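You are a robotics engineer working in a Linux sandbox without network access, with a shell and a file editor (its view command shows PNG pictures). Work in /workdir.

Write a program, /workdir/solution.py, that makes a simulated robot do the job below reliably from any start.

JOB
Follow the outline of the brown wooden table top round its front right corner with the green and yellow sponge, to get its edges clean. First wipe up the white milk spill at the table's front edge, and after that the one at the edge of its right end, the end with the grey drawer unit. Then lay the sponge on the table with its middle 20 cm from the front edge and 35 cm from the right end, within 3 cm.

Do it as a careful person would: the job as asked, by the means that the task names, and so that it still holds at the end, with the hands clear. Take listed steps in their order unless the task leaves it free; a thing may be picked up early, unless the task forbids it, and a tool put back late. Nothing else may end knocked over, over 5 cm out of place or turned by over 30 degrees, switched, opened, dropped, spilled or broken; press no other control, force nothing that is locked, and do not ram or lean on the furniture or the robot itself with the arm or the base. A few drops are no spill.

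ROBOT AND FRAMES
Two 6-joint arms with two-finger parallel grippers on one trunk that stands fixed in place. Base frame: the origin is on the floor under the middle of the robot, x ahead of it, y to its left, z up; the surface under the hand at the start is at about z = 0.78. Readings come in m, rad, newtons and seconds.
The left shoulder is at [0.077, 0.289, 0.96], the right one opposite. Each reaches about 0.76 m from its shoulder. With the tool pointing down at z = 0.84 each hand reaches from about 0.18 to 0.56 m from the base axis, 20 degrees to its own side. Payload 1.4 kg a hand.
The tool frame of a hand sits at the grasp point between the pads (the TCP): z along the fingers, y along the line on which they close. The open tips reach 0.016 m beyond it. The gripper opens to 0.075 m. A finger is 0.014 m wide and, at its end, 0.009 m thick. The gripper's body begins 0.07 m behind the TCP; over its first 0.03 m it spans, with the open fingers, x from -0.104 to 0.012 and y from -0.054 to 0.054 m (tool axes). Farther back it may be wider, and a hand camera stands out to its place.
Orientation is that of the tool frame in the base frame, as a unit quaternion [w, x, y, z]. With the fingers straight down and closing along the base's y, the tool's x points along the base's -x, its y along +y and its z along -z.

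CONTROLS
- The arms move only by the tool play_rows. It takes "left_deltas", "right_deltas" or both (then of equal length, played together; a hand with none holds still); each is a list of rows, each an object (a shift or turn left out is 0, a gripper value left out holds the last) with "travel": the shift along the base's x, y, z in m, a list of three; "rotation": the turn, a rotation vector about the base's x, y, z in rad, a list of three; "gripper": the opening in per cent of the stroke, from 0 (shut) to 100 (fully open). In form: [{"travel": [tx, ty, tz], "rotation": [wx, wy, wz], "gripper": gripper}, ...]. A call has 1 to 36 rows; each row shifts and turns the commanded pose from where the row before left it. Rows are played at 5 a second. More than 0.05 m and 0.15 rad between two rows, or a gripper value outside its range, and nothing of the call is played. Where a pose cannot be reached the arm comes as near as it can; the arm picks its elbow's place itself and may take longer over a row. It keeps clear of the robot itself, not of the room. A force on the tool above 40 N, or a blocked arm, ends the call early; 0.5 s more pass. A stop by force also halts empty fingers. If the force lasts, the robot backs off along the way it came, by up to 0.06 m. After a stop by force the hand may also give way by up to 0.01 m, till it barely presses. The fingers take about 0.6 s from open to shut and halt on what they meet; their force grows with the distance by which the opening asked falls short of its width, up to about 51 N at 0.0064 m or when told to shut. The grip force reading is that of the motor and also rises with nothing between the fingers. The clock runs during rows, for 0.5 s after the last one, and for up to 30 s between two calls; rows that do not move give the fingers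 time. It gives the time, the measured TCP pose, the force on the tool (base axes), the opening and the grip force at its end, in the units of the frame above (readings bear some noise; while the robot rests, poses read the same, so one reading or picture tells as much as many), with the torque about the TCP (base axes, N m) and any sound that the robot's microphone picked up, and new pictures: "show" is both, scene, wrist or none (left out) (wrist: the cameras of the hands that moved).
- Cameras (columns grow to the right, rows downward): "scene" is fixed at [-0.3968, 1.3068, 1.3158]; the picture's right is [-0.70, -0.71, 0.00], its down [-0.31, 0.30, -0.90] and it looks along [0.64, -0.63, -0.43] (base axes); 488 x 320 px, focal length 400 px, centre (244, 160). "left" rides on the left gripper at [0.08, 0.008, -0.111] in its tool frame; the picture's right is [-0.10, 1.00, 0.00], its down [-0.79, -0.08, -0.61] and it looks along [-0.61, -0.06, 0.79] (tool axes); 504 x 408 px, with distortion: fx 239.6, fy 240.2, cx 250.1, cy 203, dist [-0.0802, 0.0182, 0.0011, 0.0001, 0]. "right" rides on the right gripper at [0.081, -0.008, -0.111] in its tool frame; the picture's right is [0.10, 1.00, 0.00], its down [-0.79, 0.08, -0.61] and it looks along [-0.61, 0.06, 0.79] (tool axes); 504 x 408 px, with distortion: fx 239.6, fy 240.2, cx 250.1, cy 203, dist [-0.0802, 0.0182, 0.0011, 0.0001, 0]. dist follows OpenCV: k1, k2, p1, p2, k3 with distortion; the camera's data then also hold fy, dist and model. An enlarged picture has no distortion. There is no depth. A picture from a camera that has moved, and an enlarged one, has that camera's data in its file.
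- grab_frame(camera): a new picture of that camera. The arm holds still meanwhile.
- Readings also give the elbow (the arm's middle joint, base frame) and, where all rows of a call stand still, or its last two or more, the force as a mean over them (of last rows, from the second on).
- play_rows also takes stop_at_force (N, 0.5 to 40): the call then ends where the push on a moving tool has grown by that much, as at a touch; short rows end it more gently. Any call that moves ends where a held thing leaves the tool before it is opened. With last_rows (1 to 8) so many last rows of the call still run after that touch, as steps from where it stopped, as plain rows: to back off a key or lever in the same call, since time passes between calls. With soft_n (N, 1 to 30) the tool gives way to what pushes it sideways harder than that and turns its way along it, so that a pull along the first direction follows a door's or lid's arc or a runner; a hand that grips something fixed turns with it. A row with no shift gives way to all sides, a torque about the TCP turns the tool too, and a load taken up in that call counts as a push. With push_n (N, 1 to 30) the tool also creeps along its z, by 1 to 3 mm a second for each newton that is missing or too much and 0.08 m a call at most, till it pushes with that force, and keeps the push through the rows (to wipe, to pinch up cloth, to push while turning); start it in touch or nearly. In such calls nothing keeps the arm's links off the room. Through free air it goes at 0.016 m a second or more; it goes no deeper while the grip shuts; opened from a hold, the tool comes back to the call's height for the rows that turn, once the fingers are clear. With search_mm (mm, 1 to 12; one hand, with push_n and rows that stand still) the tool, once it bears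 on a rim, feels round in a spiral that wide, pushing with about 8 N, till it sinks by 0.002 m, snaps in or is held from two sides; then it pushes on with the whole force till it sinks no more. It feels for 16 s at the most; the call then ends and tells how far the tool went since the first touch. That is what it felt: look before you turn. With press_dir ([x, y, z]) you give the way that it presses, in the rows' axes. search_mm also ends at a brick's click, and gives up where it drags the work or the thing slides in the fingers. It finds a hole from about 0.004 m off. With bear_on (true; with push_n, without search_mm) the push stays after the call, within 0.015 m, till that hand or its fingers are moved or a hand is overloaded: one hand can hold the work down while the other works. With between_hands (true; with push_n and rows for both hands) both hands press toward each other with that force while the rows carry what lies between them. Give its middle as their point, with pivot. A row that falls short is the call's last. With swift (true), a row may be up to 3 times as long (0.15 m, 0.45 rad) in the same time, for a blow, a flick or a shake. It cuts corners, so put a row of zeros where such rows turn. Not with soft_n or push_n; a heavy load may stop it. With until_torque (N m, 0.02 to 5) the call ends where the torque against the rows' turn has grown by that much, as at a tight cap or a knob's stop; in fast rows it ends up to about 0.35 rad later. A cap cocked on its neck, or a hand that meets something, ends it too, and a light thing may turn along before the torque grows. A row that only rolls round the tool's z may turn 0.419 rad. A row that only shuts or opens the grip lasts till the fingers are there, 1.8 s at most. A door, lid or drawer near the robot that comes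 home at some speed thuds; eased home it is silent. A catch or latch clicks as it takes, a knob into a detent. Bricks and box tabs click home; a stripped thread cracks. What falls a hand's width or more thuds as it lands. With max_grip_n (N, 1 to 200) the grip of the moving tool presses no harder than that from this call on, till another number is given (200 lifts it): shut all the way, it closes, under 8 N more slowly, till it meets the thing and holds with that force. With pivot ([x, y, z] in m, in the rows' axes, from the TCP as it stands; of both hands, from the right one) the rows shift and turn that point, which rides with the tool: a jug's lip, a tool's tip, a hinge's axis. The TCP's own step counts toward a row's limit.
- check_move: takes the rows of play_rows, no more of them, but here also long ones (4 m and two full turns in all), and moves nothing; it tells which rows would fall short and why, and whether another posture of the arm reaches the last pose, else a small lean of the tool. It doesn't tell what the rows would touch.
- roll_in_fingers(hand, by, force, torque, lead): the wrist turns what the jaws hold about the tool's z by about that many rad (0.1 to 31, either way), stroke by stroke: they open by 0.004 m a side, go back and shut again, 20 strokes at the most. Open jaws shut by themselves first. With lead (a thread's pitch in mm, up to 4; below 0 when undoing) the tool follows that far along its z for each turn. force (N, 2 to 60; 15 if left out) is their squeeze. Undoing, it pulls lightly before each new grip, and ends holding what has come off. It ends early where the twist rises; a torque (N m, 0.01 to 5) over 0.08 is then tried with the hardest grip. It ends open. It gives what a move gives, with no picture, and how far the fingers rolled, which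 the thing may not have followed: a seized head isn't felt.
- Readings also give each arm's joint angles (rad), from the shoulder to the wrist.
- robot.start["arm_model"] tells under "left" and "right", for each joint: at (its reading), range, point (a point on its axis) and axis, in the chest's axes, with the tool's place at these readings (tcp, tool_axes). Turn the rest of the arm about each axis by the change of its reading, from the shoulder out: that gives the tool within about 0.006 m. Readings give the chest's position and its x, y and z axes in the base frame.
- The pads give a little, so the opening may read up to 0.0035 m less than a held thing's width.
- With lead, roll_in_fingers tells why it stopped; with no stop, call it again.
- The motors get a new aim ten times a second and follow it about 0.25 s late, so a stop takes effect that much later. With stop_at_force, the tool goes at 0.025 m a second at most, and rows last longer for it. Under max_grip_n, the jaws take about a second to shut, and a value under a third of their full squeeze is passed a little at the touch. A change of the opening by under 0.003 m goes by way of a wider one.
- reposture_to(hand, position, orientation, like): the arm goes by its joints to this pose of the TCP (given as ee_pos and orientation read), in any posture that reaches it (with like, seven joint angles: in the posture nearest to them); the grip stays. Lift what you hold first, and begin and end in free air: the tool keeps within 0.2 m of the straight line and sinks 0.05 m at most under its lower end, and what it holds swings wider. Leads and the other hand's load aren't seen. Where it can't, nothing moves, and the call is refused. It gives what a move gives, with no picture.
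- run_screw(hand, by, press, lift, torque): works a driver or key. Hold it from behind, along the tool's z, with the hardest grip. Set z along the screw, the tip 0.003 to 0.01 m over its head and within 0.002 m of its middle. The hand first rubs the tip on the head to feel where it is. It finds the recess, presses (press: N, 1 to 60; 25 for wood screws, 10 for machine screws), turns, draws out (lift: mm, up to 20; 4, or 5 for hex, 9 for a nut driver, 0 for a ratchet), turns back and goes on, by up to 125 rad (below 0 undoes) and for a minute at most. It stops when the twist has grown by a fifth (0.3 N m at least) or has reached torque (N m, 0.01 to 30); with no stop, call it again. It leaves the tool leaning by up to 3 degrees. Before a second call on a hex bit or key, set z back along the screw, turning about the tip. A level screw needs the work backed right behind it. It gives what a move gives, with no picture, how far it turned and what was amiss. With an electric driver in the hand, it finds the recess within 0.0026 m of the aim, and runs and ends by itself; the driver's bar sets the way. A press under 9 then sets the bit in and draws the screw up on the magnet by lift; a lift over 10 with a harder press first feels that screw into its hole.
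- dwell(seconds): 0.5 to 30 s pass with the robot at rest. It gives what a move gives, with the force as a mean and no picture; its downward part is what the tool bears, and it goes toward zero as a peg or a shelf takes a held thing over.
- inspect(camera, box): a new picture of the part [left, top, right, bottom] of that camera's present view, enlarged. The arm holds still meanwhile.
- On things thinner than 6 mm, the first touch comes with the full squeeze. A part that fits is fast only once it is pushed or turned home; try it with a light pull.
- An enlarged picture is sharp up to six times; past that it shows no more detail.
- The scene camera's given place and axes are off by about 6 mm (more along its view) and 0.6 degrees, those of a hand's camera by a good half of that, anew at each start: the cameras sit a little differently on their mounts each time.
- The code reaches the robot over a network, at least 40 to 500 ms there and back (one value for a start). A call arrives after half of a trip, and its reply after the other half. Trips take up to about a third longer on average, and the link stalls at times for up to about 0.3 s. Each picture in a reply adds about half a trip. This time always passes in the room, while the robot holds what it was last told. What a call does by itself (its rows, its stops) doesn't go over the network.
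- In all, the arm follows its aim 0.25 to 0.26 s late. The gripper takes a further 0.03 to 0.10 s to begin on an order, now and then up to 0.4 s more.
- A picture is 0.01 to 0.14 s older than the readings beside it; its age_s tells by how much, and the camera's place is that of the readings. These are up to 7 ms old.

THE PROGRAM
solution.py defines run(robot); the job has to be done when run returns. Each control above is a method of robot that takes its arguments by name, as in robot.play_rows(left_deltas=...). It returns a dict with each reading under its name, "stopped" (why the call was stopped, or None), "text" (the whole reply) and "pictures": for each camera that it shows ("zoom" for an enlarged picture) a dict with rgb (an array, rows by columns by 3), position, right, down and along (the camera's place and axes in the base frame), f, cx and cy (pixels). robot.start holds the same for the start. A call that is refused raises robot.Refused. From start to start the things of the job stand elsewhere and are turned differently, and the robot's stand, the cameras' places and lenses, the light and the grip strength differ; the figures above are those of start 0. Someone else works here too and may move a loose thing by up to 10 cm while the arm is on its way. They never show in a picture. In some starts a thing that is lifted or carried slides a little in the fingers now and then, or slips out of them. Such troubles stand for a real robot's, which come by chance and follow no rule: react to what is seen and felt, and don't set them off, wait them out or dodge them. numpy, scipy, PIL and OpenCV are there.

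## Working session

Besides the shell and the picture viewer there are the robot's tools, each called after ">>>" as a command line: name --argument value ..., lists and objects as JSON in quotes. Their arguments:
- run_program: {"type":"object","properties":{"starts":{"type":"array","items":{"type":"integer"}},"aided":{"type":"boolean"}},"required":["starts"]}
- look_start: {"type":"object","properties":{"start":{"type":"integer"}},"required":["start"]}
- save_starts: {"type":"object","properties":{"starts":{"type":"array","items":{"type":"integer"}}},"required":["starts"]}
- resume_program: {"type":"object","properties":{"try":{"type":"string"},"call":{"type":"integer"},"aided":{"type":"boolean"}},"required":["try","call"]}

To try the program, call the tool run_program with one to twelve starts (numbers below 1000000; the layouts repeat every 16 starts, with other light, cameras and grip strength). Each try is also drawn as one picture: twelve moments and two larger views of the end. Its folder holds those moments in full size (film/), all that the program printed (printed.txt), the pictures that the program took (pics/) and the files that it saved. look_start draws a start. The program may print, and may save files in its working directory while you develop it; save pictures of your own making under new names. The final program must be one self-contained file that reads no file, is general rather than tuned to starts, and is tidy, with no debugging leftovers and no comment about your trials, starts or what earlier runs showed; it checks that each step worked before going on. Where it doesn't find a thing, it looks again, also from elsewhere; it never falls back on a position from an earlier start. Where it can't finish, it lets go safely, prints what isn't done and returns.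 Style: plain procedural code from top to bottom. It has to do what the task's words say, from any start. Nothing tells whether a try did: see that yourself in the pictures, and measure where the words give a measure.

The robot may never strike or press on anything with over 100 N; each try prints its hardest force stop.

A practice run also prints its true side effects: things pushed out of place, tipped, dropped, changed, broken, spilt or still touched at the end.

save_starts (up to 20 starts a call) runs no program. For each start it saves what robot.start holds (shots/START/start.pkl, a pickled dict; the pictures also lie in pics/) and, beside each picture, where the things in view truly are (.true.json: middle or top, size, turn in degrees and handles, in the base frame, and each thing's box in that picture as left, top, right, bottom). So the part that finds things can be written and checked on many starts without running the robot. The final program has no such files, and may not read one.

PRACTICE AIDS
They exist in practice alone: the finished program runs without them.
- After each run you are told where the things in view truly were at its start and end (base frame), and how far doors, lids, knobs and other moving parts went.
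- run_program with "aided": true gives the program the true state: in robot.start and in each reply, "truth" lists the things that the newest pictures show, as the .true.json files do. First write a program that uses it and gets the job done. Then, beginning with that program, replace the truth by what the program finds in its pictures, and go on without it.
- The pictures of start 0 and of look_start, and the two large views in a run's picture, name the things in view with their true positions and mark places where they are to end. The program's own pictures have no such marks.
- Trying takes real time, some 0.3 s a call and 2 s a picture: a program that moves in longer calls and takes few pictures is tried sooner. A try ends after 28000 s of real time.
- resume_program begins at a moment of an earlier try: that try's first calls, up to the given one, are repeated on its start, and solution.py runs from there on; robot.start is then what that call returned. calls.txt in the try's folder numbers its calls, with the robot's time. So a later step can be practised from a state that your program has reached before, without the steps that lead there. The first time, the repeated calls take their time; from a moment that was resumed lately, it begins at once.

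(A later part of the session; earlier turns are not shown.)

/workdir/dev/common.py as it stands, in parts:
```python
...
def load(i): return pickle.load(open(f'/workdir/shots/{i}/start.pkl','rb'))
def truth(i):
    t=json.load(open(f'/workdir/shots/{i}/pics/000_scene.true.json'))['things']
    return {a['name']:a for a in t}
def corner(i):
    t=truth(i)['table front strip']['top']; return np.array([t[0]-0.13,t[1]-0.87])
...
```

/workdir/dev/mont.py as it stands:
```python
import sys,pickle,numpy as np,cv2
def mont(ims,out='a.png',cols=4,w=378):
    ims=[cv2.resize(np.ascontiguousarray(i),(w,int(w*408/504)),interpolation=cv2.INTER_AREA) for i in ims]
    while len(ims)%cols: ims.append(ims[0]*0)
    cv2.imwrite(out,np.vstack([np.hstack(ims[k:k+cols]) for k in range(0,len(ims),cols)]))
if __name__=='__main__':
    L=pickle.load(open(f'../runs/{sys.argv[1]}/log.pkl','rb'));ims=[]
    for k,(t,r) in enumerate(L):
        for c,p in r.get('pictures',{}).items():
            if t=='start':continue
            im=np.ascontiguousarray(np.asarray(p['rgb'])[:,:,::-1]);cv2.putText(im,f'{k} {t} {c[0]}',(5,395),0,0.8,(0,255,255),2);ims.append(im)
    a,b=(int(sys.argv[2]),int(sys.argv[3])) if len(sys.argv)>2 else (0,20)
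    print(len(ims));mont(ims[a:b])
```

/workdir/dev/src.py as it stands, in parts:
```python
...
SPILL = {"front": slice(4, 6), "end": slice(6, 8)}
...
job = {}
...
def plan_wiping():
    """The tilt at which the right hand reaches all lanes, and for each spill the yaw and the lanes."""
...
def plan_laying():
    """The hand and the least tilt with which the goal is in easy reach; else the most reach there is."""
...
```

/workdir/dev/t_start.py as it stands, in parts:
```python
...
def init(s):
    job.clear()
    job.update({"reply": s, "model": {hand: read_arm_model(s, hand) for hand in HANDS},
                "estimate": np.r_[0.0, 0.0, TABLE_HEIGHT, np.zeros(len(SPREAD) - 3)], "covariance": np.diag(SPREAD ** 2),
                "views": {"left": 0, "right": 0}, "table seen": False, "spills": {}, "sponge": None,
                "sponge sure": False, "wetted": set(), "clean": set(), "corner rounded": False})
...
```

```bash
cd /workdir; sed -n 330,760p dev/src.py
```

```text
    """The true place and axes of the camera that took a view."""
    errors = estimate[ARM[view["hand"]]].copy()
    errors[:6] += joint_play
    position, axes = true_tool(*view["tool"], view["jacobian"], errors)
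    place, mount = camera_on_tool(view, errors)
    return position + axes @ place, axes @ mount


def make_view(hand, picture):
    """Sort a hand picture into wood, green and white, taking the gripper's body as neutral grey."""
    position, axes = reading(hand)
    camera_axes = Rotation.from_matrix(np.array([picture["right"], picture["down"], picture["along"]]).T)
    view = {"hand": hand, "tool": (position, axes), "jacobian": jacobian_now(hand),
            "mount": (axes.T @ (picture["position"] - position), axes.T @ camera_axes.as_matrix()),
            "lens": np.array([[picture["f"], 0, picture["cx"]],
                              [0, picture.get("fy", picture["f"]), picture["cy"]], [0, 0, 1]]),
            "dist": np.array(picture.get("dist", np.zeros(5)), float),
            "gap": job["reply"][hand + "_gripper_width"] / 2}
    image = cv2.GaussianBlur(np.asarray(picture["rgb"], np.float32), (0, 0), 0.7) + 0.5
    rows, columns = image.shape[:2]
    grey = np.median(image[int(0.86 * rows):int(0.97 * rows), int(0.38 * columns):int(0.62 * columns)], axis=(0, 1))
    red, green, blue = (image * grey.mean() / grey).transpose(2, 0, 1)
    brown = (green > 0.48 * red) & (green < 0.80 * red)
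    plain = brown & (blue < 0.44 * red) & (red > 0.8 * grey.mean())
    level = np.median(red[plain]) if plain.any() else 3 * grey.mean()
    view["wood"] = cleaned(plain | brown & (blue < 0.6 * red) & (red > 0.6 * level))
    view["green"] = cleaned((green > 1.15 * red) & (green > 1.15 * blue) & (green > 0.1 * level))
    view["foam"] = cleaned((green >= 0.80 * red) & (green <= 1.15 * red) & (blue < 0.6 * red))
    view["white"] = (blue > 0.66 * red) & (blue > 0.6 * level) & ~view["green"]
    view["dark"] = (red - blue < 0.3 * level) & (red < 0.7 * level) & ~view["green"]
    view["paleness"] = blue / red

    zone = np.zeros((rows, columns), np.uint8)
    mount = camera_on_tool(view, job["estimate"][ARM[hand]])
    finger = np.array([[0.005, 0, 0.016], [0.005, 0.005, 0.016], [-0.02, 0.045, -0.05],
                       [-0.09, 0, -0.07], [-0.09, 0.04, -0.07]]) + [0, view["gap"], 0]
    for side in (-1, 1):
        corners = pixels_of(view, mount, finger * [1, side, 1])
        cv2.fillConvexPoly(zone, cv2.convexHull(corners.astype(np.int32)), 1)
    zone[int(0.7 * rows):] = 1
    view["blind"] = grown(cleaned(grown(zone, 14) & view["dark"] & ~view["wood"] & ~view["foam"]), 4)
    view["blind"][:3] = view["blind"][int(0.78 * rows):] = view["blind"][:, :3] = view["blind"][:, -3:] = True
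    return view


def find_fingertips(view):
    """The ray to each fingertip that stands clear against the wood."""
    mount, tips, half = camera_on_tool(view, job["estimate"][ARM[view["hand"]]]), [], 22
    for side in (-1, 1):
        tip = np.array([FINGERTIP[0], side * (view["gap"] + FINGERTIP[1]), FINGERTIP[2]])
        left, top = np.round(pixels_of(view, mount, tip[None])[0]).astype(int) - half
        window = np.s_[top:top + 2 * half, left:left + 2 * half]
        for finger in blobs(view["dark"][window], 100):
            rows, columns = np.nonzero(finger)
            around = grown(finger, 5) & ~grown(finger, 2)
            around[rows.min() + 8:] = False
            if rows.min() > 5 and finger[-1].any() and view["wood"][window][around].mean() > 0.95:
                end = rows < rows.min() + 4
                tips.append((tip, rays_of(view, [[columns[end].mean() + left, rows[end].mean() + top]])[0]))
    return tips


def find_edges(view, camera):
    """Rays along the straight borders of the wood that are the front edge and the right end."""
    regions = blobs(view["wood"], 1500)
    if not regions:
        return {}
    pixels = np.vstack([outline(region) for region in regions])
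    pixels = pixels[~view["blind"][pixels[:, 1], pixels[:, 0]]]
    if len(pixels) < 40:
        return {}
    into = inward(view["wood"], pixels)
    pixels = pixels - 0.5 * into
    rays, height = rays_of(view, pixels), job["estimate"][2] - 0.012
    points = hits(camera, rays, height)
    along = hits(camera, rays_of(view, pixels + into[:, ::-1] * [1, -1]), height) - points
    normals = along[:, ::-1] * [1, -1] / (np.linalg.norm(along, axis=1, keepdims=True) + 1e-12)
    normals *= np.sign((normals * (hits(camera, rays_of(view, pixels + into), height) - points)).sum(axis=1))[:, None]
    sharp = blur_on_table(view, camera, points) < 0.008

    edges = {}
    for name, across in ACROSS.items():
        facing = job["estimate"][3] + across * np.pi / 2
        usable = sharp & (normals @ [np.cos(facing), np.sin(facing)] > 0.8)
        if job["table seen"]:
            usable &= np.abs(to_table(points)[:, across]) < (0.025 if job["views"][view["hand"]] > 1 else 0.07)
        candidates, best = np.flatnonzero(usable), []
        if len(candidates) < 40:
            continue
        for angle in facing + np.radians(np.arange(-20, 20.1, 0.5)):
            offsets = points[candidates] @ [np.cos(angle), np.sin(angle)]
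            ordered = np.sort(offsets)
            first = np.argmax(np.searchsorted(ordered, ordered + 0.005) - np.arange(len(ordered)))
            best = max(best, candidates[np.abs(offsets - ordered[first] - 0.0025) < 0.003], key=len)
        if len(best) >= 40 and np.ptp(points[best], axis=0).max() > 0.07:
            edges[name] = rays[best[np.argsort(points[best, 1 - across])]]
    return edges


def start_table(edges, camera):
    """Take a first guess at the table's corner from two edges that meet there."""
    if len(edges) < 2:
        return
    front, end = (hits(camera, edges[name], job["estimate"][2] - 0.012) for name in ("front", "end"))
    yaw = -np.arctan(np.polyfit(front[:, 1], front[:, 0], 1)[0])
    front, end = front @ flat_turn(yaw), end @ flat_turn(yaw)
    corner = np.array([np.median(front[:, 0]), np.median(end[:, 1])])
    if -0.03 < front[:, 1].min() - corner[1] < 0.10 and -0.03 < end[:, 0].min() - corner[0] < 0.10:
        job["estimate"][[0, 1, 3]] = np.r_[flat_turn(yaw) @ corner, yaw]
        job["table seen"] = True


def find_spills(view, camera):
    """Outline rays of the white patches that lie in full view on the wood beside an edge."""
    spills = {}
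    for patch in blobs(view["white"], 60):
        around = grown(patch, 5) & ~grown(patch, 3)
        if (grown(patch, 2) & view["blind"]).any() or view["wood"][around].mean() < 0.9:
            continue
        rays = rays_of(view, outline(patch))
        points = hits(camera, rays, job["estimate"][2])
        area, place = cv2.contourArea(points.astype(np.float32)), to_table(points.mean(axis=0))
        name = "front" if place[0] < place[1] else "end"
        if name in job["wetted"] or not (0.0005 < area < 0.012 and 0 < place.min() < 0.16):
            continue
        if name in job["spills"] and np.linalg.norm(points.mean(axis=0) - job["estimate"][SPILL[name]]) > 0.07:
            continue
        if blur_on_table(view, camera, points).max() < 0.008:
            spills[name] = rays
    return spills


def sponge_misfit(camera, rays, table_height, sponge):
    """How far rays pass outside the sponge's green layer."""
    top = table_height + SPONGE_HEIGHT
    return np.minimum(*(outside_sponge(hits(camera, rays, height), sponge) for height in (top, top - 0.004)))


def find_sponge(view, camera):
    """Fit the sponge's outline to a green patch: its (x, y, yaw), the rays, and whether it is sure."""
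    found, table_height = [], job["estimate"][2]
    for patch in blobs(view["green"], 120):
        pixels = outline(patch)
        rays = rays_of(view, pixels - 0.5 * inward(patch, pixels))
        points = hits(camera, rays, table_height + SPONGE_HEIGHT)
        share = cv2.contourArea(points.astype(np.float32)) / (4 * SPONGE_HALF.prod())
        middle = points.mean(axis=0)
        place, free = to_table(middle), ~view["blind"][pixels[:, 1], pixels[:, 0]]
        if not (0.1 < share < 2 and -0.03 < place[0] < 0.45 and -0.03 < place[1] < 0.9 and free.sum() > 20):
            continue
        rays = spread_out(rays[free], 32)
        fit = min((least_squares(lambda sponge: sponge_misfit(camera, rays, table_height, sponge), np.r_[middle, yaw],
                                 loss="soft_l1", f_scale=0.002, x_scale=[1, 1, 20])
                   for yaw in np.arange(4) * np.pi / 4), key=lambda result: result.cost)
        sure = share > 0.7 and free.mean() > 0.65 and np.percentile(np.abs(fit.fun), 80) < 0.004
        found.append((sure, share, fit.x, rays))
    if not found:
        return None, None, False
    sure, _, sponge, rays = max(found, key=lambda entry: entry[:2])
    return sponge, rays, sure


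def refine(view, edges, spills, tips, sponge, sponge_rays):
    """Fold one view into the estimate. Return the camera and the sponge's place as refined by it."""
    prior, size = job["estimate"], len(job["estimate"])
    weights = np.linalg.cholesky(np.linalg.inv(job["covariance"])).T
    guess = camera_of(view, prior)
    edges = {name: spread_out(rays, 10) for name, rays in edges.items()}
    blur = {name: blur_on_table(view, guess, hits(guess, rays, prior[2])) for name, rays in edges.items()}
    spill_blur = {name: 0.4 * blur_on_table(view, guess, prior[SPILL[name]]) for name in spills}
    sponge_blur = blur_on_table(view, guess, sponge[:2])

    def misfit(values):
        estimate, joint_play, sponge_now = values[:size], values[size:size + 6], values[size + 6:]
        camera, seen = camera_of(view, estimate, joint_play), [[0.0]]
        for name, rays in edges.items():
            gaps = [to_table(hits(camera, rays, estimate[2] + drop), estimate)[:, ACROSS[name]] - inset
                    for inset, drop in EDGE_PROFILE]
            seen.append(np.max(gaps, axis=0) / blur[name])
        for name, rays in spills.items():
            middle = polygon_middle(hits(camera, rays, estimate[2] + 0.001))
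            seen.append((middle - estimate[SPILL[name]]) / spill_blur[name])
        place, mount = camera_on_tool(view, estimate[ARM[view["hand"]]])
        for tip, ray in tips:
            local = (tip - place) @ mount
            seen.append((local[:2] / local[2] - ray[:2]) * view["lens"][0, 0] / 1.5)
        if sponge_rays is not None:
            seen.append(sponge_misfit(camera, sponge_rays, estimate[2], sponge_now) / sponge_blur)
        seen = np.concatenate(seen)
        return np.r_[weights @ (estimate - prior), joint_play / JOINT_PLAY, (sponge_now - sponge) / [0.1, 0.1, 1.0],
                     seen * np.sqrt(2 / (1 + np.sqrt(1 + seen ** 2)))]

    fit = least_squares(misfit, np.r_[prior, np.zeros(6), sponge], method="lm", x_scale="jac", max_nfev=1500)
    job["estimate"] = fit.x[:size]
    job["covariance"] = np.linalg.inv(fit.jac.T @ fit.jac)[:size, :size]
    job["views"][view["hand"]] += bool(edges)
    return camera_of(view, job["estimate"], fit.x[size:size + 6]), fit.x[size + 6:]


def study(hand, picture):
    """Learn what a hand picture shows of the table, the spills, the sponge and the arm."""
    view = make_view(hand, picture)
    view["camera"] = camera_of(view, job["estimate"])
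    edges = find_edges(view, view["camera"])
    if not job["table seen"]:
        start_table(edges, view["camera"])
    if not job["table seen"]:
        return view
    spills = find_spills(view, view["camera"])
    for name in spills.keys() - job["spills"].keys():
        job["estimate"][SPILL[name]] = polygon_middle(hits(view["camera"], spills[name], job["estimate"][2]))
    sponge, rays, sure = (None, None, False) if any(map(holds_sponge, HANDS)) else find_sponge(view, view["camera"])
    tips = [] if holds_sponge(hand) else find_fingertips(view)
    view["camera"], refined = refine(view, edges, spills, tips, sponge if sure else np.zeros(3), rays if sure else None)
    for name, rim in spills.items():
        rim = hits(view["camera"], rim, job["estimate"][2])
        job["spills"][name] = rim - polygon_middle(rim)
    if sure:
        job["sponge"], job["sponge sure"] = refined, True
    elif sponge is not None and not job["sponge sure"]:
        job["sponge"] = sponge
    return view


def look(hand):
    job["reply"] = job["robot"].dwell(seconds=0.5)
    return study(hand, job["robot"].grab_frame(camera=hand)["pictures"][hand])


def look_from(hand, pose):
    rise(hand, 0.08)
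    move(hand, [pose])
    return look(hand)


def sees_sponge(hand):
    job["sponge sure"] = False
    look(hand)
    return job["sponge sure"]


def spill_rim(name):
    return to_table(job["estimate"][SPILL[name]] + job["spills"][name])


# ---------------------------------------------------------------- finding things

def survey():
    """Find the table's corner and both spills, and calibrate both arms on them."""
    for hand in ("right", "left"):
        study(hand, job["robot"].start["pictures"][hand])
    go_to_rest("left")
    for x, y, yaw in ((0.36, -0.15, 0.0), (0.28, -0.25, 0.0), (0.42, -0.25, 0.3), (0.30, -0.40, 0.3), (0.30, 0.0, 0.0)):
        if not job["table seen"]:
            look_from("right", np.array([x, y, 1.0, yaw, 0.25, 0.0]))
    if not job["table seen"]:
        raise RuntimeError("the table's front right corner was not found")

    stands = [((0.00, 0.22), 0.22, 0.0, 0.30), ((0.03, 0.10), 0.16, 0.2, 0.25), ((0.04, 0.22), 0.12, 0.3, 0.45),
              ((0.02, 0.34), 0.20, 0.2, 0.30), ((0.08, 0.15), 0.20, -0.3, 0.25), ((-0.02, 0.05), 0.20, 0.0, 0.30)]
    for count, stand in enumerate(stands):
        if count < 3 or len(job["spills"]) < 2:
            look_from("right", table_pose(*stand))
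    go_to_rest("right")
    for stand in (((0.03, 0.34), 0.14, -0.4, 0.40), ((0.00, 0.42), 0.22, -0.2, 0.30)):
        look_from("left", table_pose(*stand))
    for name in SPILL.keys() - job["spills"].keys():
        raise RuntimeError(f"the spill at the {name} was not found")


def nearest_hand(point):
    return min(HANDS, key=lambda hand: np.linalg.norm(point[:2] - job["model"][hand]["points"][0][:2]))


def search_sponge():
    """Look where the sponge was last glimpsed, and from one place after another, until it is seen whole."""
    stands = [("left", (0.03, 0.45), 0.0), ("left", (0.12, 0.45), 0.0), ("left", (0.05, 0.62), 0.0),
              ("right", (0.03, 0.15), 0.0), ("right", (0.08, 0.25), 0.4), ("left", (0.15, 0.60), 0.3)]
    for hand, place, yaw in stands:
        for height, back in ((0.16, 0.09), (0.20, 0.04)):
            if not job["sponge sure"] and job["sponge"] is not None:
                glimpse, job["sponge"] = job["sponge"], None
                nearest = nearest_hand(glimpse)
                go_to_rest(OTHER[nearest])
                above = np.r_[glimpse[:2], job["estimate"][2], outward(nearest, glimpse), 0.4, 0.0]
                look_from(nearest, raised(above, height, back))
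        if not job["sponge sure"]:
            go_to_rest(OTHER[hand])
            look_from(hand, table_pose(place, 0.22, yaw, 0.35))
    if not job["sponge sure"]:
        raise RuntimeError("the sponge was not found")


# ---------------------------------------------------------------- handling the sponge

def plan_grasp(hand, ways):
    """The first of these ways in which the hand reaches the sponge, as (pose, shift), or None."""
    x, y, angle = job["sponge"]
    bearing, present = outward(hand, job["sponge"]), pose_now(hand)[3]
    yaws = [bearing + wrap(angle + flip - bearing) for flip in (0, np.pi)]
    yaws.sort(key=lambda yaw: abs(yaw - bearing) + 0.3 * abs(yaw - present))
    for tilt, roll, twist, shift in ways:
        for yaw in yaws:
            side = np.sign(bearing - yaw)
            pose = raised(np.array([x, y, job["estimate"][2], yaw, 0, 0]), GRASP_HEIGHT, back=shift)
            pose[3:] += [side * twist, tilt, side * roll]
            if spare_reach(hand, pose, raised(pose, 0.04), raised(pose, 0.075, back=0.035)) > SLACK:
                return pose, shift
    return None


def pick_up(hand, ways):
    """Close in on the sponge in stages, looking anew at each; tell whether it is in the hand."""
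    go_to_rest(OTHER[hand])
    rise(hand, 0.08)
    set_fingers(hand, 100)
    stages = ((0.075, 0.035, 0.03, 0.03), (0.04, 0.0, 0.015, 0.012), (0.0, 0.0, 0.008, 0.009))
    stage = 0
    for _ in range(12):
        plan = plan_grasp(hand, ways)
        if plan is None:
            break
        height, back, step, tolerance = stages[stage]
        expected = job["sponge"]
        arrived = move(hand, [raised(plan[0], height, back)], step)
        settle(hand, 0.0025 if stage else 0.006)
        if not sees_sponge(hand):
            break
        change = job["sponge"] - expected
        if not arrived or np.linalg.norm(change[:2]) > tolerance or abs(wrap(change[2], np.pi)) > 0.2:
            stage = 0
            rise(hand, 0.08)
        elif stage < 2:
            stage += 1
        else:
            set_fingers(hand, 0)
            job["grasp"], job["sponge sure"] = (plan[0][4], plan[0][5], plan[1]), False
            if holds_sponge(hand):
                return True
            set_fingers(hand, 100)
            break
    rise(hand, 0.08)
    return False


def holding_pose(place, yaw, grasp):
    """The pose at which a sponge held with (tilt, roll, shift) lies with its middle on this place."""
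    return raised(table_pose(place, GRASP_HEIGHT, yaw, *grasp[:2]), 0.0, back=grasp[2])


def carry(hand, pose):
    """Carry the sponge low over the table and lower it to pose; tell whether it is still held."""
    rise(hand, CARRY_HEIGHT)
    if not (holds_sponge(hand) and move(hand, [raised(pose, CARRY_HEIGHT - GRASP_HEIGHT)], step=0.02)):
        return False
    settle(hand, 0.004)
    return holds_sponge(hand) and move(hand, [pose], step=0.008) and holds_sponge(hand)


def let_go(hand):
    """Open the hand, with the sponge on the table if it is still held, back off and look at it."""
    pose = pose_now(hand)
    gap = pose[2] - job["estimate"][2] - GRASP_HEIGHT
    if holds_sponge(hand) and gap > 0.012:
        move(hand, [raised(pose, -gap)], step=0.008)
    set_fingers(hand, 100)
    rise(hand, 0.07)
    move(hand, [raised(pose_now(hand), 0.04, back=0.04)])
    job["sponge"] = pose[[0, 1, 3]]
    sees_sponge(hand)


def set_aside(giver, taker, tilt):
    """Lay the sponge on the dry place, off the goal, that leaves both hands the most reach."""
    wet = [spill_rim(name) for name in SPILL if name not in job["clean"]]
    options = []
    for place in ((front, end) for front in (0.085, 0.12, 0.17) for end in np.arange(0.175, 0.50, 0.025)):
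        for yaw in (-0.4, 0.0, 0.4):
            dry = all(outside_sponge(rim, np.r_[place, yaw]).min() > 0.03 for rim in wet)
            if dry and np.linalg.norm(GOAL - place) > 0.06:
                pose, taken = holding_pose(place, yaw, job["grasp"]), holding_pose(place, yaw, (tilt, 0, 0))
                gives = spare_reach(giver, pose, raised(pose, 0.05))
                takes = spare_reach(taker, taken, raised(taken, 0.05))
                options.append((gives > SLACK, min(gives, takes), pose))
    if holds_sponge(giver):
        carry(giver, max(options, key=lambda option: option[:2])[2])
    let_go(giver)


def fetch(hand, tilt):
    """Get the sponge squarely into this hand at this tilt, moving it nearer first if need be."""
    square = [(tilt, 0, 0, 0)]
    for _ in range(8):
        search_sponge()
        if plan_grasp(hand, square):
            if pick_up(hand, square):
                return
            continue
        nearest = nearest_hand(job["sponge"])
        helper = next((helper for helper in (nearest, OTHER[nearest]) if plan_grasp(helper, ANY_GRASP)), None)
        if helper is None:
            raise RuntimeError("the sponge lies out of reach")
        if pick_up(helper, ANY_GRASP):
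            set_aside(helper, hand, tilt)
    raise RuntimeError("the sponge could not be picked up")


# ---------------------------------------------------------------- wiping

def lanes_over(name, overshoot):
    """The sponge's lanes over a spill, along its edge, as pairs of places: corner side and far side."""
    rim, across = spill_rim(name), ACROSS[name]
    low, high, half = rim.min(axis=0), rim.max(axis=0), SPONGE_HALF - 0.002
    outer = max(low[across] + half[across] - 0.02, half[across] + 0.01)
    inner = max(high[across] - half[across] + 0.02, outer)
    near = max(low[1 - across] - half[1 - across] - 0.02, half[1 - across] + 0.01)
    far = high[1 - across] - half[1 - across] + overshoot
    return [[np.roll([lane, along], across) for along in (near, far)]
            for lane in np.linspace(outer, inner, int(np.ceil((inner - outer) / 0.027)) + 1)]


def plan_wiping():
    """The tilt at which the right hand reaches all lanes, and for each spill the yaw and the lanes."""
    for overshoot in (0.05, 0.035, 0.02):
        for yaw in np.radians([0, 15, 30, 40]):
            for tilt in TILTS[:-1]:
                plan = {"front": (yaw, lanes_over("front", overshoot)), "end": (0.0, lanes_over("end", 0.045))}
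                poses = [raised(holding_pose(place, turned, (tilt, 0, 0)), -0.01)
                         for turned, lanes in plan.values() for lane in lanes for place in lane]
                if spare_reach("right", *poses) > 2 * SLACK:
                    return tilt, plan
```

```bash
cd /workdir; sed -n 760,920p dev/src.py; cat dev/wrap.py; cat dev/common.py; cat dev/t_start.py; cat dev/sumr.py; ls dev; ls runs
```

```text
                    return tilt, plan
    raise RuntimeError("the spills lie out of reach")


def slide(places, yaw, **options):
    """Slide the sponge through the places; tell whether it went all the way in the hand."""
    poses = [holding_pose(place, yaw, job["grasp"]) for place in places]
    return move("right", poses, step=0.012, **options) and holds_sponge("right")


def press_along(place, yaw):
    return slide([place], yaw, push_n=PRESS_N, press_dir=[0, 0, -1])


def scrub(name, yaw, lanes):
    """Wipe to and fro. The press is set on the strokes away from the shoulder, where the wrist is firm."""
    job["wetted"].add(name)
    for near, far in lanes * 4:
        if not (slide([near], yaw) and press_along(far, yaw)):
            return False
        drift = reading("right")[0] - job["aim"]["right"][0]
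        if not slide([near], yaw):
            return False
        # Pressing bends the arm aside; the lags of a stroke and its return cancel, and that bend is left.
        aim, axes = job["aim"]["right"]
        drift = (drift + reading("right")[0] - aim) / 2
        job["aim"]["right"] = aim + np.clip(drift, -0.015, 0.015) * [0.7, 0.7, 0], axes
    return True


def follow_outline(yaw, lane):
    """Wipe along the front edge from the far side of its spill, round the corner and into the right end."""
    (near, far), radius = lane, 0.02
    front, end = SPONGE_HALF + [0.005, 0.010]
    bend = [(front + radius * (1 - np.cos(angle)), end + radius * (1 - np.sin(angle)))
            for angle in np.linspace(0, np.pi / 2, 4)]
    return press_along(far, yaw) and slide([(front, near[1])], yaw) and slide(bend, 0.0)


def milk_left(hand, name):
    """Look at a spill's place; give the area that is still milky, or None if it is hidden."""
    rim = spill_rim(name)
    low, high = np.maximum(rim.min(axis=0) - 0.035, 0.018), rim.max(axis=0) + 0.035
    cell = 0.0015
    grid = np.stack(np.meshgrid(np.arange(low[0], high[0], cell), np.arange(low[1], high[1], cell)), axis=-1)
    points = np.c_[to_base(grid.reshape(-1, 2)), np.full(grid[..., 0].size, job["estimate"][2])]
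    beside = rim.mean(axis=0) + [0, 0.12 if hand == "left" else 0.03]
    for offset in ((0.0, 0.0), (0.02, 0.04), (-0.03, -0.02)):
        view = look_from(hand, table_pose(beside + offset, 0.14, 0.0, 0.25))
        pixels = pixels_of(view, view["camera"], points).reshape(grid.shape).astype(np.float32)
        hidden = view["blind"] | grown(view["green"] | view["foam"], 4)
        seen = cv2.remap(hidden.astype(np.uint8), pixels, None, cv2.INTER_NEAREST, borderValue=1) == 0
        if seen.mean() > 0.9:
            paleness = cv2.remap(cv2.GaussianBlur(view["paleness"], (0, 0), 1.0), pixels, None, cv2.INTER_LINEAR)
            milky = cleaned(seen & (paleness > min(np.median(paleness[seen]), 0.33) + 0.13))
            return milky.sum() * cell ** 2
    return None


def inspect_spill(hand, name):
    area = milk_left(hand, name)
    print(f"milk left at the {name}: " + ("not seen" if area is None else f"{area * 1e4:.1f} square cm"))
    job["checks"][name] += 1
    if area is not None and area < 0.3e-4:
        job["clean"].add(name)


def needs_wiping(name):
    return name not in job["clean"] and job["checks"][name] < 3


def wipe_edges(plan):
    """Wipe what is still to be wiped, in one contact; tell whether the sponge stayed in the hand."""
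    yaw, lanes = plan["end" if job["corner rounded"] else "front"]
    if not carry("right", holding_pose(lanes[0][0], yaw, job["grasp"])):
        return False
    while needs_wiping("front"):
        if not (scrub("front", yaw, lanes) and slide([lanes[0][0] - [0, 0.05]], yaw)):
            return False
        inspect_spill("left", "front")
        go_to_rest("left")
    job["corner rounded"] = job["corner rounded"] or follow_outline(yaw, lanes[0])
    return job["corner rounded"] and scrub("end", *plan["end"])


# ---------------------------------------------------------------- the job

def goal_pose(hand, grasp):
    return holding_pose(GOAL, outward(hand, to_base(GOAL)) - job["estimate"][3], grasp)


def plan_laying():
    """The hand and the least tilt with which the goal is in easy reach; else the most reach there is."""
    options = []
    for tilt in TILTS:
        for hand in HANDS:
            pose = goal_pose(hand, (tilt, 0, 0))
            options.append((min(spare_reach(hand, pose, raised(pose, 0.05)), 2 * SLACK), hand, tilt))
    return max(options, key=lambda option: option[0])[1:]


def wipe_spills():
    tilt, plan = plan_wiping()
    for _ in range(8):
        fetch("right", tilt)
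        if wipe_edges(plan):
            set_aside("right", *plan_laying())
            inspect_spill("right", "end")
        else:
            let_go("right")
        if not needs_wiping("end"):
            return


def lay_sponge():
    hand, tilt = plan_laying()
    for _ in range(6):
        fetch(hand, tilt)
        carry(hand, goal_pose(hand, job["grasp"]))
        let_go(hand)
        search_sponge()
        miss = np.linalg.norm(to_table(job["sponge"][:2]) - GOAL)
        print(f"the sponge lies {miss * 100:.1f} cm from its place")
        if miss < 0.014:
            job["laid"] = True
            return


def withdraw():
    for hand in HANDS:
        if job["reply"][hand + "_gripper_width"] < 0.068:
            let_go(hand)
        go_to_rest(hand)


def run(robot):
    job.clear()
    job.update({"robot": robot, "reply": robot.start,
                "model": {hand: read_arm_model(robot.start, hand) for hand in HANDS},
                "estimate": np.r_[0.0, 0.0, TABLE_HEIGHT, np.zeros(len(SPREAD) - 3)],
                "covariance": np.diag(SPREAD ** 2), "views": dict.fromkeys(HANDS, 0),
                "table seen": False, "spills": {}, "sponge": None, "sponge sure": False,
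                "wetted": set(), "checks": dict.fromkeys(SPILL, 0), "clean": set(),
                "corner rounded": False, "laid": False})
    job["aim"] = {hand: reading(hand) for hand in HANDS}
    for steps in ((survey, wipe_spills, lay_sponge), (withdraw,)):
        try:
            for step in steps:
                step()
        except (RuntimeError, robot.Refused) as problem:
            print(f"stopped: {problem}")

    undone = [f"wiping up the spill at the {name}" for name in SPILL if name not in job["clean"]]
    undone += [] if job["corner rounded"] else ["following the outline round the corner"]
    undone += [] if job["laid"] else ["laying the sponge in its place"]
    print("not done: " + "; ".join(undone) if undone else "done")


# ======== development wrapper
import pickle as _pk, types as _ty, traceback as _tb, time as _time
_LOG=[]; _run=run
def _truth(r):
    return {a['name']:a for a in (r.get('truth') or [])}
def _say(*a):
    open('trace.txt','a').write(' '.join(str(x) for x in a)+'\n')
class _Proxy:
    def __init__(s,r): s._r=r; s.start=r.start; s.Refused=r.Refused; s.n=0
    def __getattr__(s,name):
        def f(**kw):
            r=getattr(s._r,name)(**kw); s.n+=1
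            who='>'.join(fr.name for fr in _tb.extract_stack()[:-1] if fr.name in globals() and fr.name not in('run','play','<module>'))
            _LOG.append((who,name,kw,r))
            if name=='play_rows':
                h='left' if 'left_deltas' in kw else 'right'
                extra=[l[:150] for l in r['text'].split('\n') if not l.startswith(('left_','right_','chest','time_s','left joints','right joints'))]
                _say(s.n,r['time_s'],who,h[0],len(kw[h+'_deltas']),'err',((np.array(r[h+'_ee_pos'])-job['aim'][h][0])*1000).round().astype(int).tolist(),'p',r[h+'_ee_pos'],'F',r[h+'_contact_force'],'w',r[h+'_gripper_width'],r[h+'_grip_force'],extra or '')
            return r
        return f
_study=study
def study(hand,picture):
    t0=_time.process_time(); v=_study(hand,picture); e=job['estimate']
    t=_truth(_LOG[-1][3] if _LOG else job['robot'].start).get('sponge')
    s=job['sponge']
    _say('   VIEW',job['robot'].n,hand,'%.1fs'%(_time.process_time()-t0),'table',e[:4].round(4).tolist(),'sp',job['sponge sure'],None if s is None else (s.round(4).tolist(),to_table(s[:2]).round(4).tolist()),'true',t and t['centre'],t and t['top_z'])
    return v
def run(robot):
    try: _run(_Proxy(robot))
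    finally:
        e=job['estimate']; _say('END table',e[:4].round(4).tolist(),{k:to_table(e[v]).round(4).tolist() for k,v in SPILL.items()})
        for h in HANDS: _say('END',h,np.degrees(e[ARM[h]][:6]).round(1).tolist(),(e[ARM[h]][6:12]*1000).round(1).tolist())
        _pk.dump((robot.start,_LOG),open('log.pkl','wb'))
import pickle,json,numpy as np,cv2
from scipy.spatial.transform import Rotation as Rot
def load(i): return pickle.load(open(f'/workdir/shots/{i}/start.pkl','rb'))
def truth(i):
    t=json.load(open(f'/workdir/shots/{i}/pics/000_scene.true.json'))['things']
    return {a['name']:a for a in t}
def corner(i):
    t=truth(i)['table front strip']['top']; return np.array([t[0]-0.13,t[1]-0.87])
def proj(p,P,R=None,C=None):
    R=np.array([p['right'],p['down'],p['along']]).T if R is None else R
    C=p['position'] if C is None else C
    q=(np.asarray(P)-C)@R
    z=np.maximum(q[...,2],1e-3)
    x=q[...,0]/z;y=q[...,1]/z
    d=p.get('dist',np.zeros(5)); r2=np.minimum(x*x+y*y,4)
    k=1+d[0]*r2+d[1]*r2*r2+d[4]*r2**3
    xd=x*k+2*d[2]*x*y+d[3]*(r2+2*x*x); yd=y*k+d[2]*(r2+2*y*y)+2*d[3]*x*y
    return np.stack([p['f']*xd+p['cx'],p.get('fy',p['f'])*yd+p['cy']],-1)
def topview(p,x0,x1,y0,y1,res=0.001,z=0.78,R=None,C=None):
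    xs=np.arange(x1,x0,-res);ys=np.arange(y1,y0,-res)
    X,Y=np.meshgrid(xs,ys,indexing='ij')
    uv=proj(p,np.stack([X,Y,X*0+z],-1),R,C).astype(np.float32)
    return cv2.remap(np.asarray(p['rgb']),uv[...,0],uv[...,1],cv2.INTER_LINEAR)
import src,numpy as np,sys,time
from common import *
from src import *
def init(s):
    job.clear()
    job.update({"reply": s, "model": {hand: read_arm_model(s, hand) for hand in HANDS},
                "estimate": np.r_[0.0, 0.0, TABLE_HEIGHT, np.zeros(len(SPREAD) - 3)], "covariance": np.diag(SPREAD ** 2),
                "views": {"left": 0, "right": 0}, "table seen": False, "spills": {}, "sponge": None,
                "sponge sure": False, "wetted": set(), "clean": set(), "corner rounded": False})
if __name__=='__main__':
  for i in list(range(16))+[119,149]:
    s=load(i);init(s);t=time.time()
    o=[study(h,s['pictures'][h])['sponge'] for h in('right','left')]
    e=job['estimate']
    print(i,job['table seen'],((e[:2]-corner(i))*1000).round(),round(e[2],3),np.degrees(e[3]).round(1),list(job['spills']),o,None if job['sponge'] is None else ((job['sponge'][:2]-truth(i)['sponge']['centre'][:2])*1000).round(),'%.1f'%(time.time()-t))
import sys,pickle,glob,re,numpy as np
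for d in sorted(glob.glob(f'/workdir/runs/{sys.argv[1]}_*'),key=lambda x:int(x.split('start')[-1])):
    s,L=pickle.load(open(d+'/log.pkl','rb'))
    picks=[];odd=[];w={}
    for k,(who,name,kw,r) in enumerate(L,1):
        if name!='play_rows':continue
        h='left' if 'left_deltas' in kw else 'right'
        if kw[h+'_deltas'][0].get('gripper')==0: picks.append(f"{h[0]}{k}:{r[h+'_gripper_width']*1000:.0f}")
        ex=[l for l in r['text'].split('\n') if not l.startswith(('left_','right_','chest','time_s','left joints','right joints'))]
        if ex or r['stopped']: odd.append(f"   {k} {who[-45:]} {r['stopped']} {re.sub('hand out of reach, approached as far as the arm can','OOR',' '.join(ex))[:130]}")
    print(d.split('/')[-1],len(L),'picks',*picks,'| views',sum(n=='grab_frame' for _,n,_,_ in L))
    print(*odd[:8],sep='\n') if odd else None
a.png
b.png
base.py
common.py
exp.py
fit0.py
fit1.py
hook.py
hs.py
kin.py
m_left0.png
m_left1.png
m_right0.png
m_right1.png
m_scene0.png
m_scene1.png
mk.sh
mont.py
pics.py
seg.py
src.py
src_v0.py
sumr.py
t_start.py
tips.py
top.png
tr.py
views.pkl
wrap.py
002_start5
003_start0
003_start16
003_start21
003_start5
007_start0
008_start0
009_start0
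009_start5
010_start5
011_start5
012_start0
013_start0
013_start3
013_start8
014_start1
014_start10
014_start11
014_start12
014_start13
014_start14
014_start15
014_start2
014_start4
014_start6
014_start7
014_start9
015_start6
016_start1
016_start10
016_start13
016_start14
016_start15
016_start2
016_start3
016_start4
016_start5
016_start6
016_start7
016_start9
```

View /workdir/start0/pics/000_scene.png

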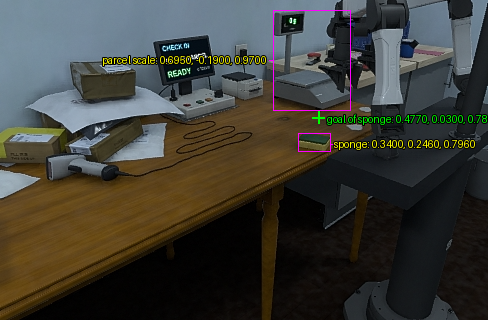

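```bash
cd /workdir/dev; cat > t_plan.py <<'E'
import src,numpy as np,sys,time
from common import *
from src import *
from t_start import init
def setup(i):
    s=load(i);init(s)
    job['estimate'][:2]=corner(i)
    a=np.linspace(0,2*np.pi,40,endpoint=False); rim=0.033*np.c_[np.cos(a),np.sin(a)]
    for n,p in (('front',(0.065,0.299)),('end',(0.152,0.072))):
        job['estimate'][SPILL[n]]=corner(i)+p; job['spills'][n]=rim
    t=truth(i)['sponge']
    return t
if __name__=='__main__':
  for i in range(16):
    t=setup(i)
    tilt,plan=plan_wiping(); lh,lt=plan_laying()
    print(i,corner(i).round(3),'sponge',(np.array(t['centre'][:2])-corner(i)).round(3),{k:v for k,v in t.items() if k in('turn_deg','yaw','turn')},'wipe tilt',np.degrees(tilt).round(),np.degrees(plan['front'][0]),'lay',lh,np.degrees(lt).round())
  print(t)
E
python t_plan.py
```

```text
0 [ 0.277 -0.32 ] sponge [0.063 0.566] {} wipe tilt 10.0 0.0 lay left 16.0
1 [ 0.327 -0.27 ] sponge [0.112 0.484] {} wipe tilt 16.0 0.0 lay left 16.0
2 [ 0.377 -0.27 ] sponge [0.146 0.527] {} wipe tilt 28.0 0.0 lay left 28.0
3 [ 0.377 -0.22 ] sponge [0.076 0.448] {} wipe tilt 28.0 40.0 lay left 22.0
4 [ 0.327 -0.27 ] sponge [0.197 0.493] {} wipe tilt 16.0 0.0 lay left 16.0
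5 [ 0.327 -0.27 ] sponge [0.236 0.353] {} wipe tilt 16.0 0.0 lay left 16.0
6 [ 0.377 -0.27 ] sponge [0.183 0.385] {} wipe tilt 28.0 0.0 lay left 28.0
7 [ 0.277 -0.27 ] sponge [0.119 0.495] {} wipe tilt 10.0 0.0 lay left 10.0
8 [ 0.377 -0.22 ] sponge [0.151 0.532] {} wipe tilt 28.0 40.0 lay left 22.0
9 [ 0.327 -0.27 ] sponge [0.186 0.552] {} wipe tilt 16.0 0.0 lay left 16.0
10 [ 0.377 -0.32 ] sponge [0.221 0.472] {} wipe tilt 16.0 0.0 lay left 35.0
11 [ 0.277 -0.27 ] sponge [0.158 0.451] {} wipe tilt 10.0 0.0 lay left 10.0
12 [ 0.277 -0.27 ] sponge [0.162 0.445] {} wipe tilt 10.0 0.0 lay left 10.0
13 [ 0.327 -0.22 ] sponge [0.065 0.47 ] {} wipe tilt 28.0 0.0 lay left 16.0
14 [ 0.377 -0.32 ] sponge [0.058 0.557] {} wipe tilt 16.0 0.0 lay left 35.0
15 [ 0.327 -0.22 ] sponge [0.195 0.52 ] {} wipe tilt 28.0 0.0 lay left 16.0
{'name': 'sponge', 'centre': [0.522, 0.3, 0.796], 'corners': [[0.573, 0.317, 0.783], [0.487, 0.341, 0.797], [0.471, 0.283, 0.783], [0.558, 0.26, 0.783]], 'top_z': 0.812, 'box': [122, 121, 153, 136]}
```

```bash
cd /workdir/dev; cat hook.py; cat hs.py; cat pics.py; cat tr.py
```

```text
_run0=run
def tr(hand):
    r=job['robot'].grab_frame(camera=hand)
    t=[a for a in r['truth'] if a['name']=='sponge']
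    return np.r_[t[0]['centre'],t[0]['top_z']] if t else np.full(4,np.nan)
def harness():
    global GRASP_HEIGHT,GRIP_N,CARRY_HEIGHT
    rng=np.random.default_rng(int(abs(job['estimate'][:2].sum())*1e7))
    hand='left';out=open('stats.txt','w')
    for k in range(22):
        tilt=rng.choice([10,28]);GRASP_HEIGHT=rng.choice([0.020,0.024]);GRIP_N=int(rng.choice([7,10,15]))
        search_sponge()
        ways=[(np.radians(tilt),0,0,0)]+ANY_GRASP
        if not pick_up(hand,ways): print('nopick',GRIP_N,job['reply'][hand+'_gripper_width'],job['reply'][hand+'_grip_force']);continue
        w=job['reply'][hand+'_gripper_width'];gf=job['reply'][hand+'_grip_force'];z0=pose_now(hand)[2]
        place=(0.085,0.46);ok=carry(hand,holding_pose(place,rng.uniform(-0.5,0.4),job['grasp']))
        pose=pose_now(hand);w2=job['reply'][hand+'_gripper_width']
        set_fingers(hand,100)
        a=tr(hand)
        rise(hand,0.075)
        b=tr(hand)
        print(round(np.degrees(job['grasp'][0])),GRASP_HEIGHT,GRIP_N,w,gf,w2,int(ok),round(pose[2]-z0,4),round(np.linalg.norm((b-a)[:2]),4),b[2],b[3],file=out,flush=True)
        for n in range(4):
            if not b[3]>0.815: break
            move(hand,[pose],step=0.015);set_fingers(hand,60);set_fingers(hand,100);rise(hand,0.075);b=tr(hand);print('retry',k,n,b)
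        job['sponge']=pose[[0,1,3]];sees_sponge(hand)
wipe_spills=harness
lay_sponge=lambda:None
import glob,sys,numpy as np
A=np.vstack([np.loadtxt(f,ndmin=2) for f in glob.glob(f'/workdir/runs/{sys.argv[1]}_*/stats.txt') if open(f).read()])
print(len(A))
for key in sorted({tuple(a[:3]) for a in A}):
    B=A[(A[:,:3]==key).all(1)]
    print(np.array(key).tolist(),len(B),'w %.4f f %.1f w2 %.4f ok %.2f dz %.4f'%tuple(B[:,3:8].mean(0)),'moved>2mm',(B[:,8]>0.002).sum(),'hang',(B[:,10]>0.815).sum())
import sys,pickle,numpy as np,cv2
from mont import mont
pat=sys.argv[1];ims=[]
for run in sys.argv[2:]:
    lo,hi=0,9999
    if ':' in run: run,lo,hi=run.split(':');lo=int(lo);hi=int(hi)
    s,L=pickle.load(open(f'../runs/{run}/log.pkl','rb'))
    for k,(who,name,kw,r) in enumerate(L,1):
        if pat in who and lo<=k<=hi:
            for c,p in (r.get('pictures') or {}).items():
                im=np.asarray(p['rgb'])[:,:,::-1].astype(np.float32)
                im=np.ascontiguousarray(np.clip(im*min(2.5,170/np.percentile(im,90)),0,255).astype(np.uint8)[::-1,::-1])
                cv2.putText(im,f'{run[4:]} {k} {c[0]}',(5,25),0,0.8,(0,255,255),2);ims.append(im)
print(len(ims));mont(ims[:24],cols=4 if len(ims)>6 else 3,w=378 if len(ims)>6 else 504)
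import sys,re
a=int(sys.argv[2]) if len(sys.argv)>2 else 0; b=int(sys.argv[3]) if len(sys.argv)>3 else 9999
for l in open(f'/workdir/runs/{sys.argv[1]}/trace.txt'):
    m=re.match(r'\s*(VIEW )?(\d+)',l)
    if m and not a<=int(m.group(2))<=b: continue
    l=re.sub(r'right hand out of reach, approached as far as the arm can:|left hand out of reach, approached as far as the arm can:','OOR',l)
    l=l.replace(', ',',').replace('>move','').rstrip()
    print(l[:230])
```

```bash
cd /workdir/dev; grep -H retry ../runs/016_*/printed.txt; python - <<'E'
import pickle,glob,numpy as np
for d in sorted(glob.glob('../runs/016_*')):
    s,L=pickle.load(open(d+'/log.pkl','rb'))
    for k,(who,name,kw,r) in enumerate(L,1):
        if name=='grab_frame':
            t=[a for a in r['truth'] if a['name']=='sponge']
            if t and t[0]['top_z']>0.816 and r['left_gripper_width']>0.07: print(d,k,who,t[0]['centre'],t[0]['top_z'],r['left_ee_pos'])
E
```

```text
../runs/016_start14/printed.txt:retry 6 0 [0.476 0.144 0.796 0.812]
../runs/016_start14/printed.txt:retry 10 0 [0.484 0.12  0.796 0.812]
../runs/016_start9/printed.txt:retry 14 0 [0.426 0.198 0.796 0.812]Traceback (most recent call last):
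  File "<stdin>", line 3, in <module>
FileNotFoundError: [Errno 2] No such file or directory: '../runs/016_start1/log.pkl'
```

```bash
cd /workdir/dev; ls ../runs/016_start14 ../runs/016_start14/pics | head -30; python - <<'E'
import pickle,glob,numpy as np
for d in ('../runs/014_start6','../runs/014_start10','../runs/015_start6'):
    try: s,L=pickle.load(open(d+'/log.pkl','rb'))
    except Exception as e: print(e); continue
    for k,(who,name,kw,r) in enumerate(L,1):
        if name=='grab_frame':
            t=[a for a in r['truth'] if a['name']=='sponge']
            if t and t[0]['top_z']>0.816 and r['left_gripper_width']>0.07: print(d,k,who,t[0]['centre'],t[0]['top_z'],r['left_ee_pos'])
E
```

```text
../runs/016_start14:
calls.txt
film
film.png
pics
printed.txt
solution.py
stats.txt

../runs/016_start14/pics:
000_left.json
000_left.png
000_right.json
000_right.png
000_scene.json
000_scene.png
005_right.json
005_right.png
008_right.json
008_right.png
012_right.json
012_right.png
017_left.json
017_left.png
021_left.json
021_left.png
027_left.json
027_left.png
033_left.json
033_left.pngTraceback (most recent call last):
  File "<stdin>", line 8, in <module>
KeyError: 'left_gripper_width'
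```

```bash
cd /workdir/dev; python - <<'E'
import pickle,glob,numpy as np
for d in ('../runs/014_start6','../runs/014_start10'):
    s,L=pickle.load(open(d+'/log.pkl','rb'))
    for k,(who,name,kw,r) in enumerate(L,1):
        if name=='grab_frame':
            t=[a for a in r['truth'] if a['name']=='sponge']
            if t and (t[0]['top_z']>0.816 or t[0]['top_z']<0.8): print(d,k,who,t[0]['centre'],t[0]['top_z'],L[k-2][3]['left_ee_pos'],L[k-2][3]['left_gripper_width'])
E
grep -n "" ../runs/016_start14/stats.txt | awk '$NF>0.815'; grep -n "" ../runs/016_start9/stats.txt | awk '$NF>0.815'; grep -n grab ../runs/016_start14/calls.txt | sed -n 40,110p | cut -c1-60 | tr '\n' ';'
```

```text
../runs/014_start6 69 wipe_spills>fetch>set_aside>let_go>sees_sponge>look [0.442, 0.115, 0.856] 0.884 [0.4247, 0.125, 0.895] 0.0749
../runs/014_start6 72 wipe_spills>fetch>search_sponge>look_from>look [0.391, 0.155, 0.913] 0.939 [0.3802, 0.1738, 0.9455] 0.0749
../runs/014_start6 75 wipe_spills>fetch>search_sponge>look_from>look [0.416, 0.173, 0.974] 0.997 [0.4022, 0.1865, 1.0062] 0.0749
../runs/014_start6 78 wipe_spills>fetch>search_sponge>look_from>look [0.504, 0.177, 0.98] 1.003 [0.4918, 0.189, 1.0116] 0.0749
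../runs/014_start6 81 wipe_spills>fetch>search_sponge>look_from>look [0.435, 0.346, 0.974] 0.997 [0.4236, 0.3533, 1.0056] 0.0749
../runs/014_start6 85 wipe_spills>fetch>search_sponge>look_from>look [0.258, 0.418, 0.942] 0.97 [0.2495, 0.4241, 0.9785] 0.0749
../runs/014_start6 88 wipe_spills>fetch>search_sponge>look_from>look [0.258, 0.418, 0.942] 0.97 [0.2495, 0.4241, 0.9785] 0.0749
../runs/014_start10 66 wipe_spills>fetch>set_aside>let_go>sees_sponge>look [0.439, 0.065, 0.848] 0.875 [0.4247, 0.0681, 0.8901] 0.0747
../runs/014_start10 69 wipe_spills>fetch>search_sponge>look_from>look [0.388, 0.113, 0.911] 0.933 [0.3816, 0.1241, 0.9475] 0.0747
../runs/014_start10 72 wipe_spills>fetch>search_sponge>look_from>look [0.412, 0.122, 0.974] 0.997 [0.4019, 0.1299, 1.0114] 0.0747
../runs/014_start10 75 wipe_spills>fetch>search_sponge>look_from>look [0.504, 0.122, 0.977] 0.999 [0.4934, 0.129, 1.0135] 0.0747
../runs/014_start10 78 wipe_spills>fetch>search_sponge>look_from>look [0.434, 0.296, 0.97] 0.994 [0.4249, 0.3037, 1.0063] 0.0747
../runs/014_start10 82 wipe_spills>fetch>search_sponge>look_from>look [0.267, 0.413, 0.939] 0.968 [0.2574, 0.426, 0.9801] 0.0747
../runs/014_start10 85 wipe_spills>fetch>search_sponge>look_from>look [0.267, 0.412, 0.939] 0.968 [0.2572, 0.426, 0.98] 0.0747
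../runs/014_start10 89 wipe_spills>fetch>search_sponge>look_from>look [0.363, 0.389, 0.016] 0.032 [0.525, 0.2824, 1.0123] 0.0747
7:10 0.02 7 0.0561 4.2 0.0561 1 0.0123 0.0078 0.816 0.842
11:10 0.024 10 0.0486 6.2 0.0459 1 0.0112 0.0086 0.818 0.843
15:10 0.024 10 0.0505 6.6 0.0477 1 0.011 0.01 0.812 0.84
174:174 216.1 s grab_frame;176:176 217.7 s grab_frame;181:181 223.3 s grab_frame;184:184 226.7 s grab_frame;188:188 231.7 s grab_frame;196:196 242.7 s grab_frame;198:198 244.6 s grab_frame;203:203 252.3 s grab_frame;205:205 253.9 s grab_frame;209:209 258.7 s grab_frame;213:213 263.2 s grab_frame;217:217 267.9 s grab_frame;225:225 281.1 s grab_frame;227:227 283.0 s grab_frame;229:229 284.7 s grab_frame;233:233 288.9 s grab_frame;237:237 293.2 s grab_frame;241:241 298.1 s grab_frame;249:249 311.0 s grab_frame;251:251 313.0 s grab_frame;253:253 314.6 s grab_frame;258:258 320.3 s grab_frame;263:263 326.1 s grab_frame;266:266 330.1 s grab_frame;273:273 341.9 s grab_frame;275:275 343.9 s grab_frame;277:277 345.5 s grab_frame;282:282 350.8 s grab_frame;288:288 357.4 s grab_frame;292:292 362.2 s grab_frame;300:300 374.6 s grab_frame;302:302 376.5 s grab_frame;307:307 383.8 s grab_frame;309:309 385.4 s grab_frame;313:313 389.6 s grab_frame;317:317 394.0 s grab_frame;323:323 400.6 s grab_frame;329:329 409.5 s grab_frame;331:331 411.4 s grab_frame;333:333 413.1 s grab_frame;337:337 417.8 s grab_frame;341:341 422.3 s grab_frame;345:345 427.0 s grab_frame;354:354 439.2 s grab_frame;357:357 442.1 s grab_frame;359:359 443.7 s grab_frame;364:364 449.0 s grab_frame;368:368 453.4 s grab_frame;372:372 458.1 s grab_frame;380:380 470.6 s grab_frame;382:382 472.5 s grab_frame;384:384 474.1 s grab_frame;389:389 479.8 s grab_frame;392:392 483.2 s grab_frame;398:398 490.1 s grab_frame;406:406 502.9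 s grab_frame;408:408 504.9 s grab_frame;410:410 506.5 s grab_frame;414:414 510.9 s grab_frame;418:418 515.3 s grab_frame;424:424 522.0 s grab_frame;432:432 535.4 s grab_frame;434:434 537.4 s grab_frame;436:436 539.0 s grab_frame;440:440 543.6 s grab_frame;444:444 548.1 s grab_frame;450:450 554.7 s grab_frame;459:459 569.0 s grab_frame;461:461 571.0 s grab_frame;463:463 572.6 s grab_frame;469:469 578.9 s grab_frame;
```

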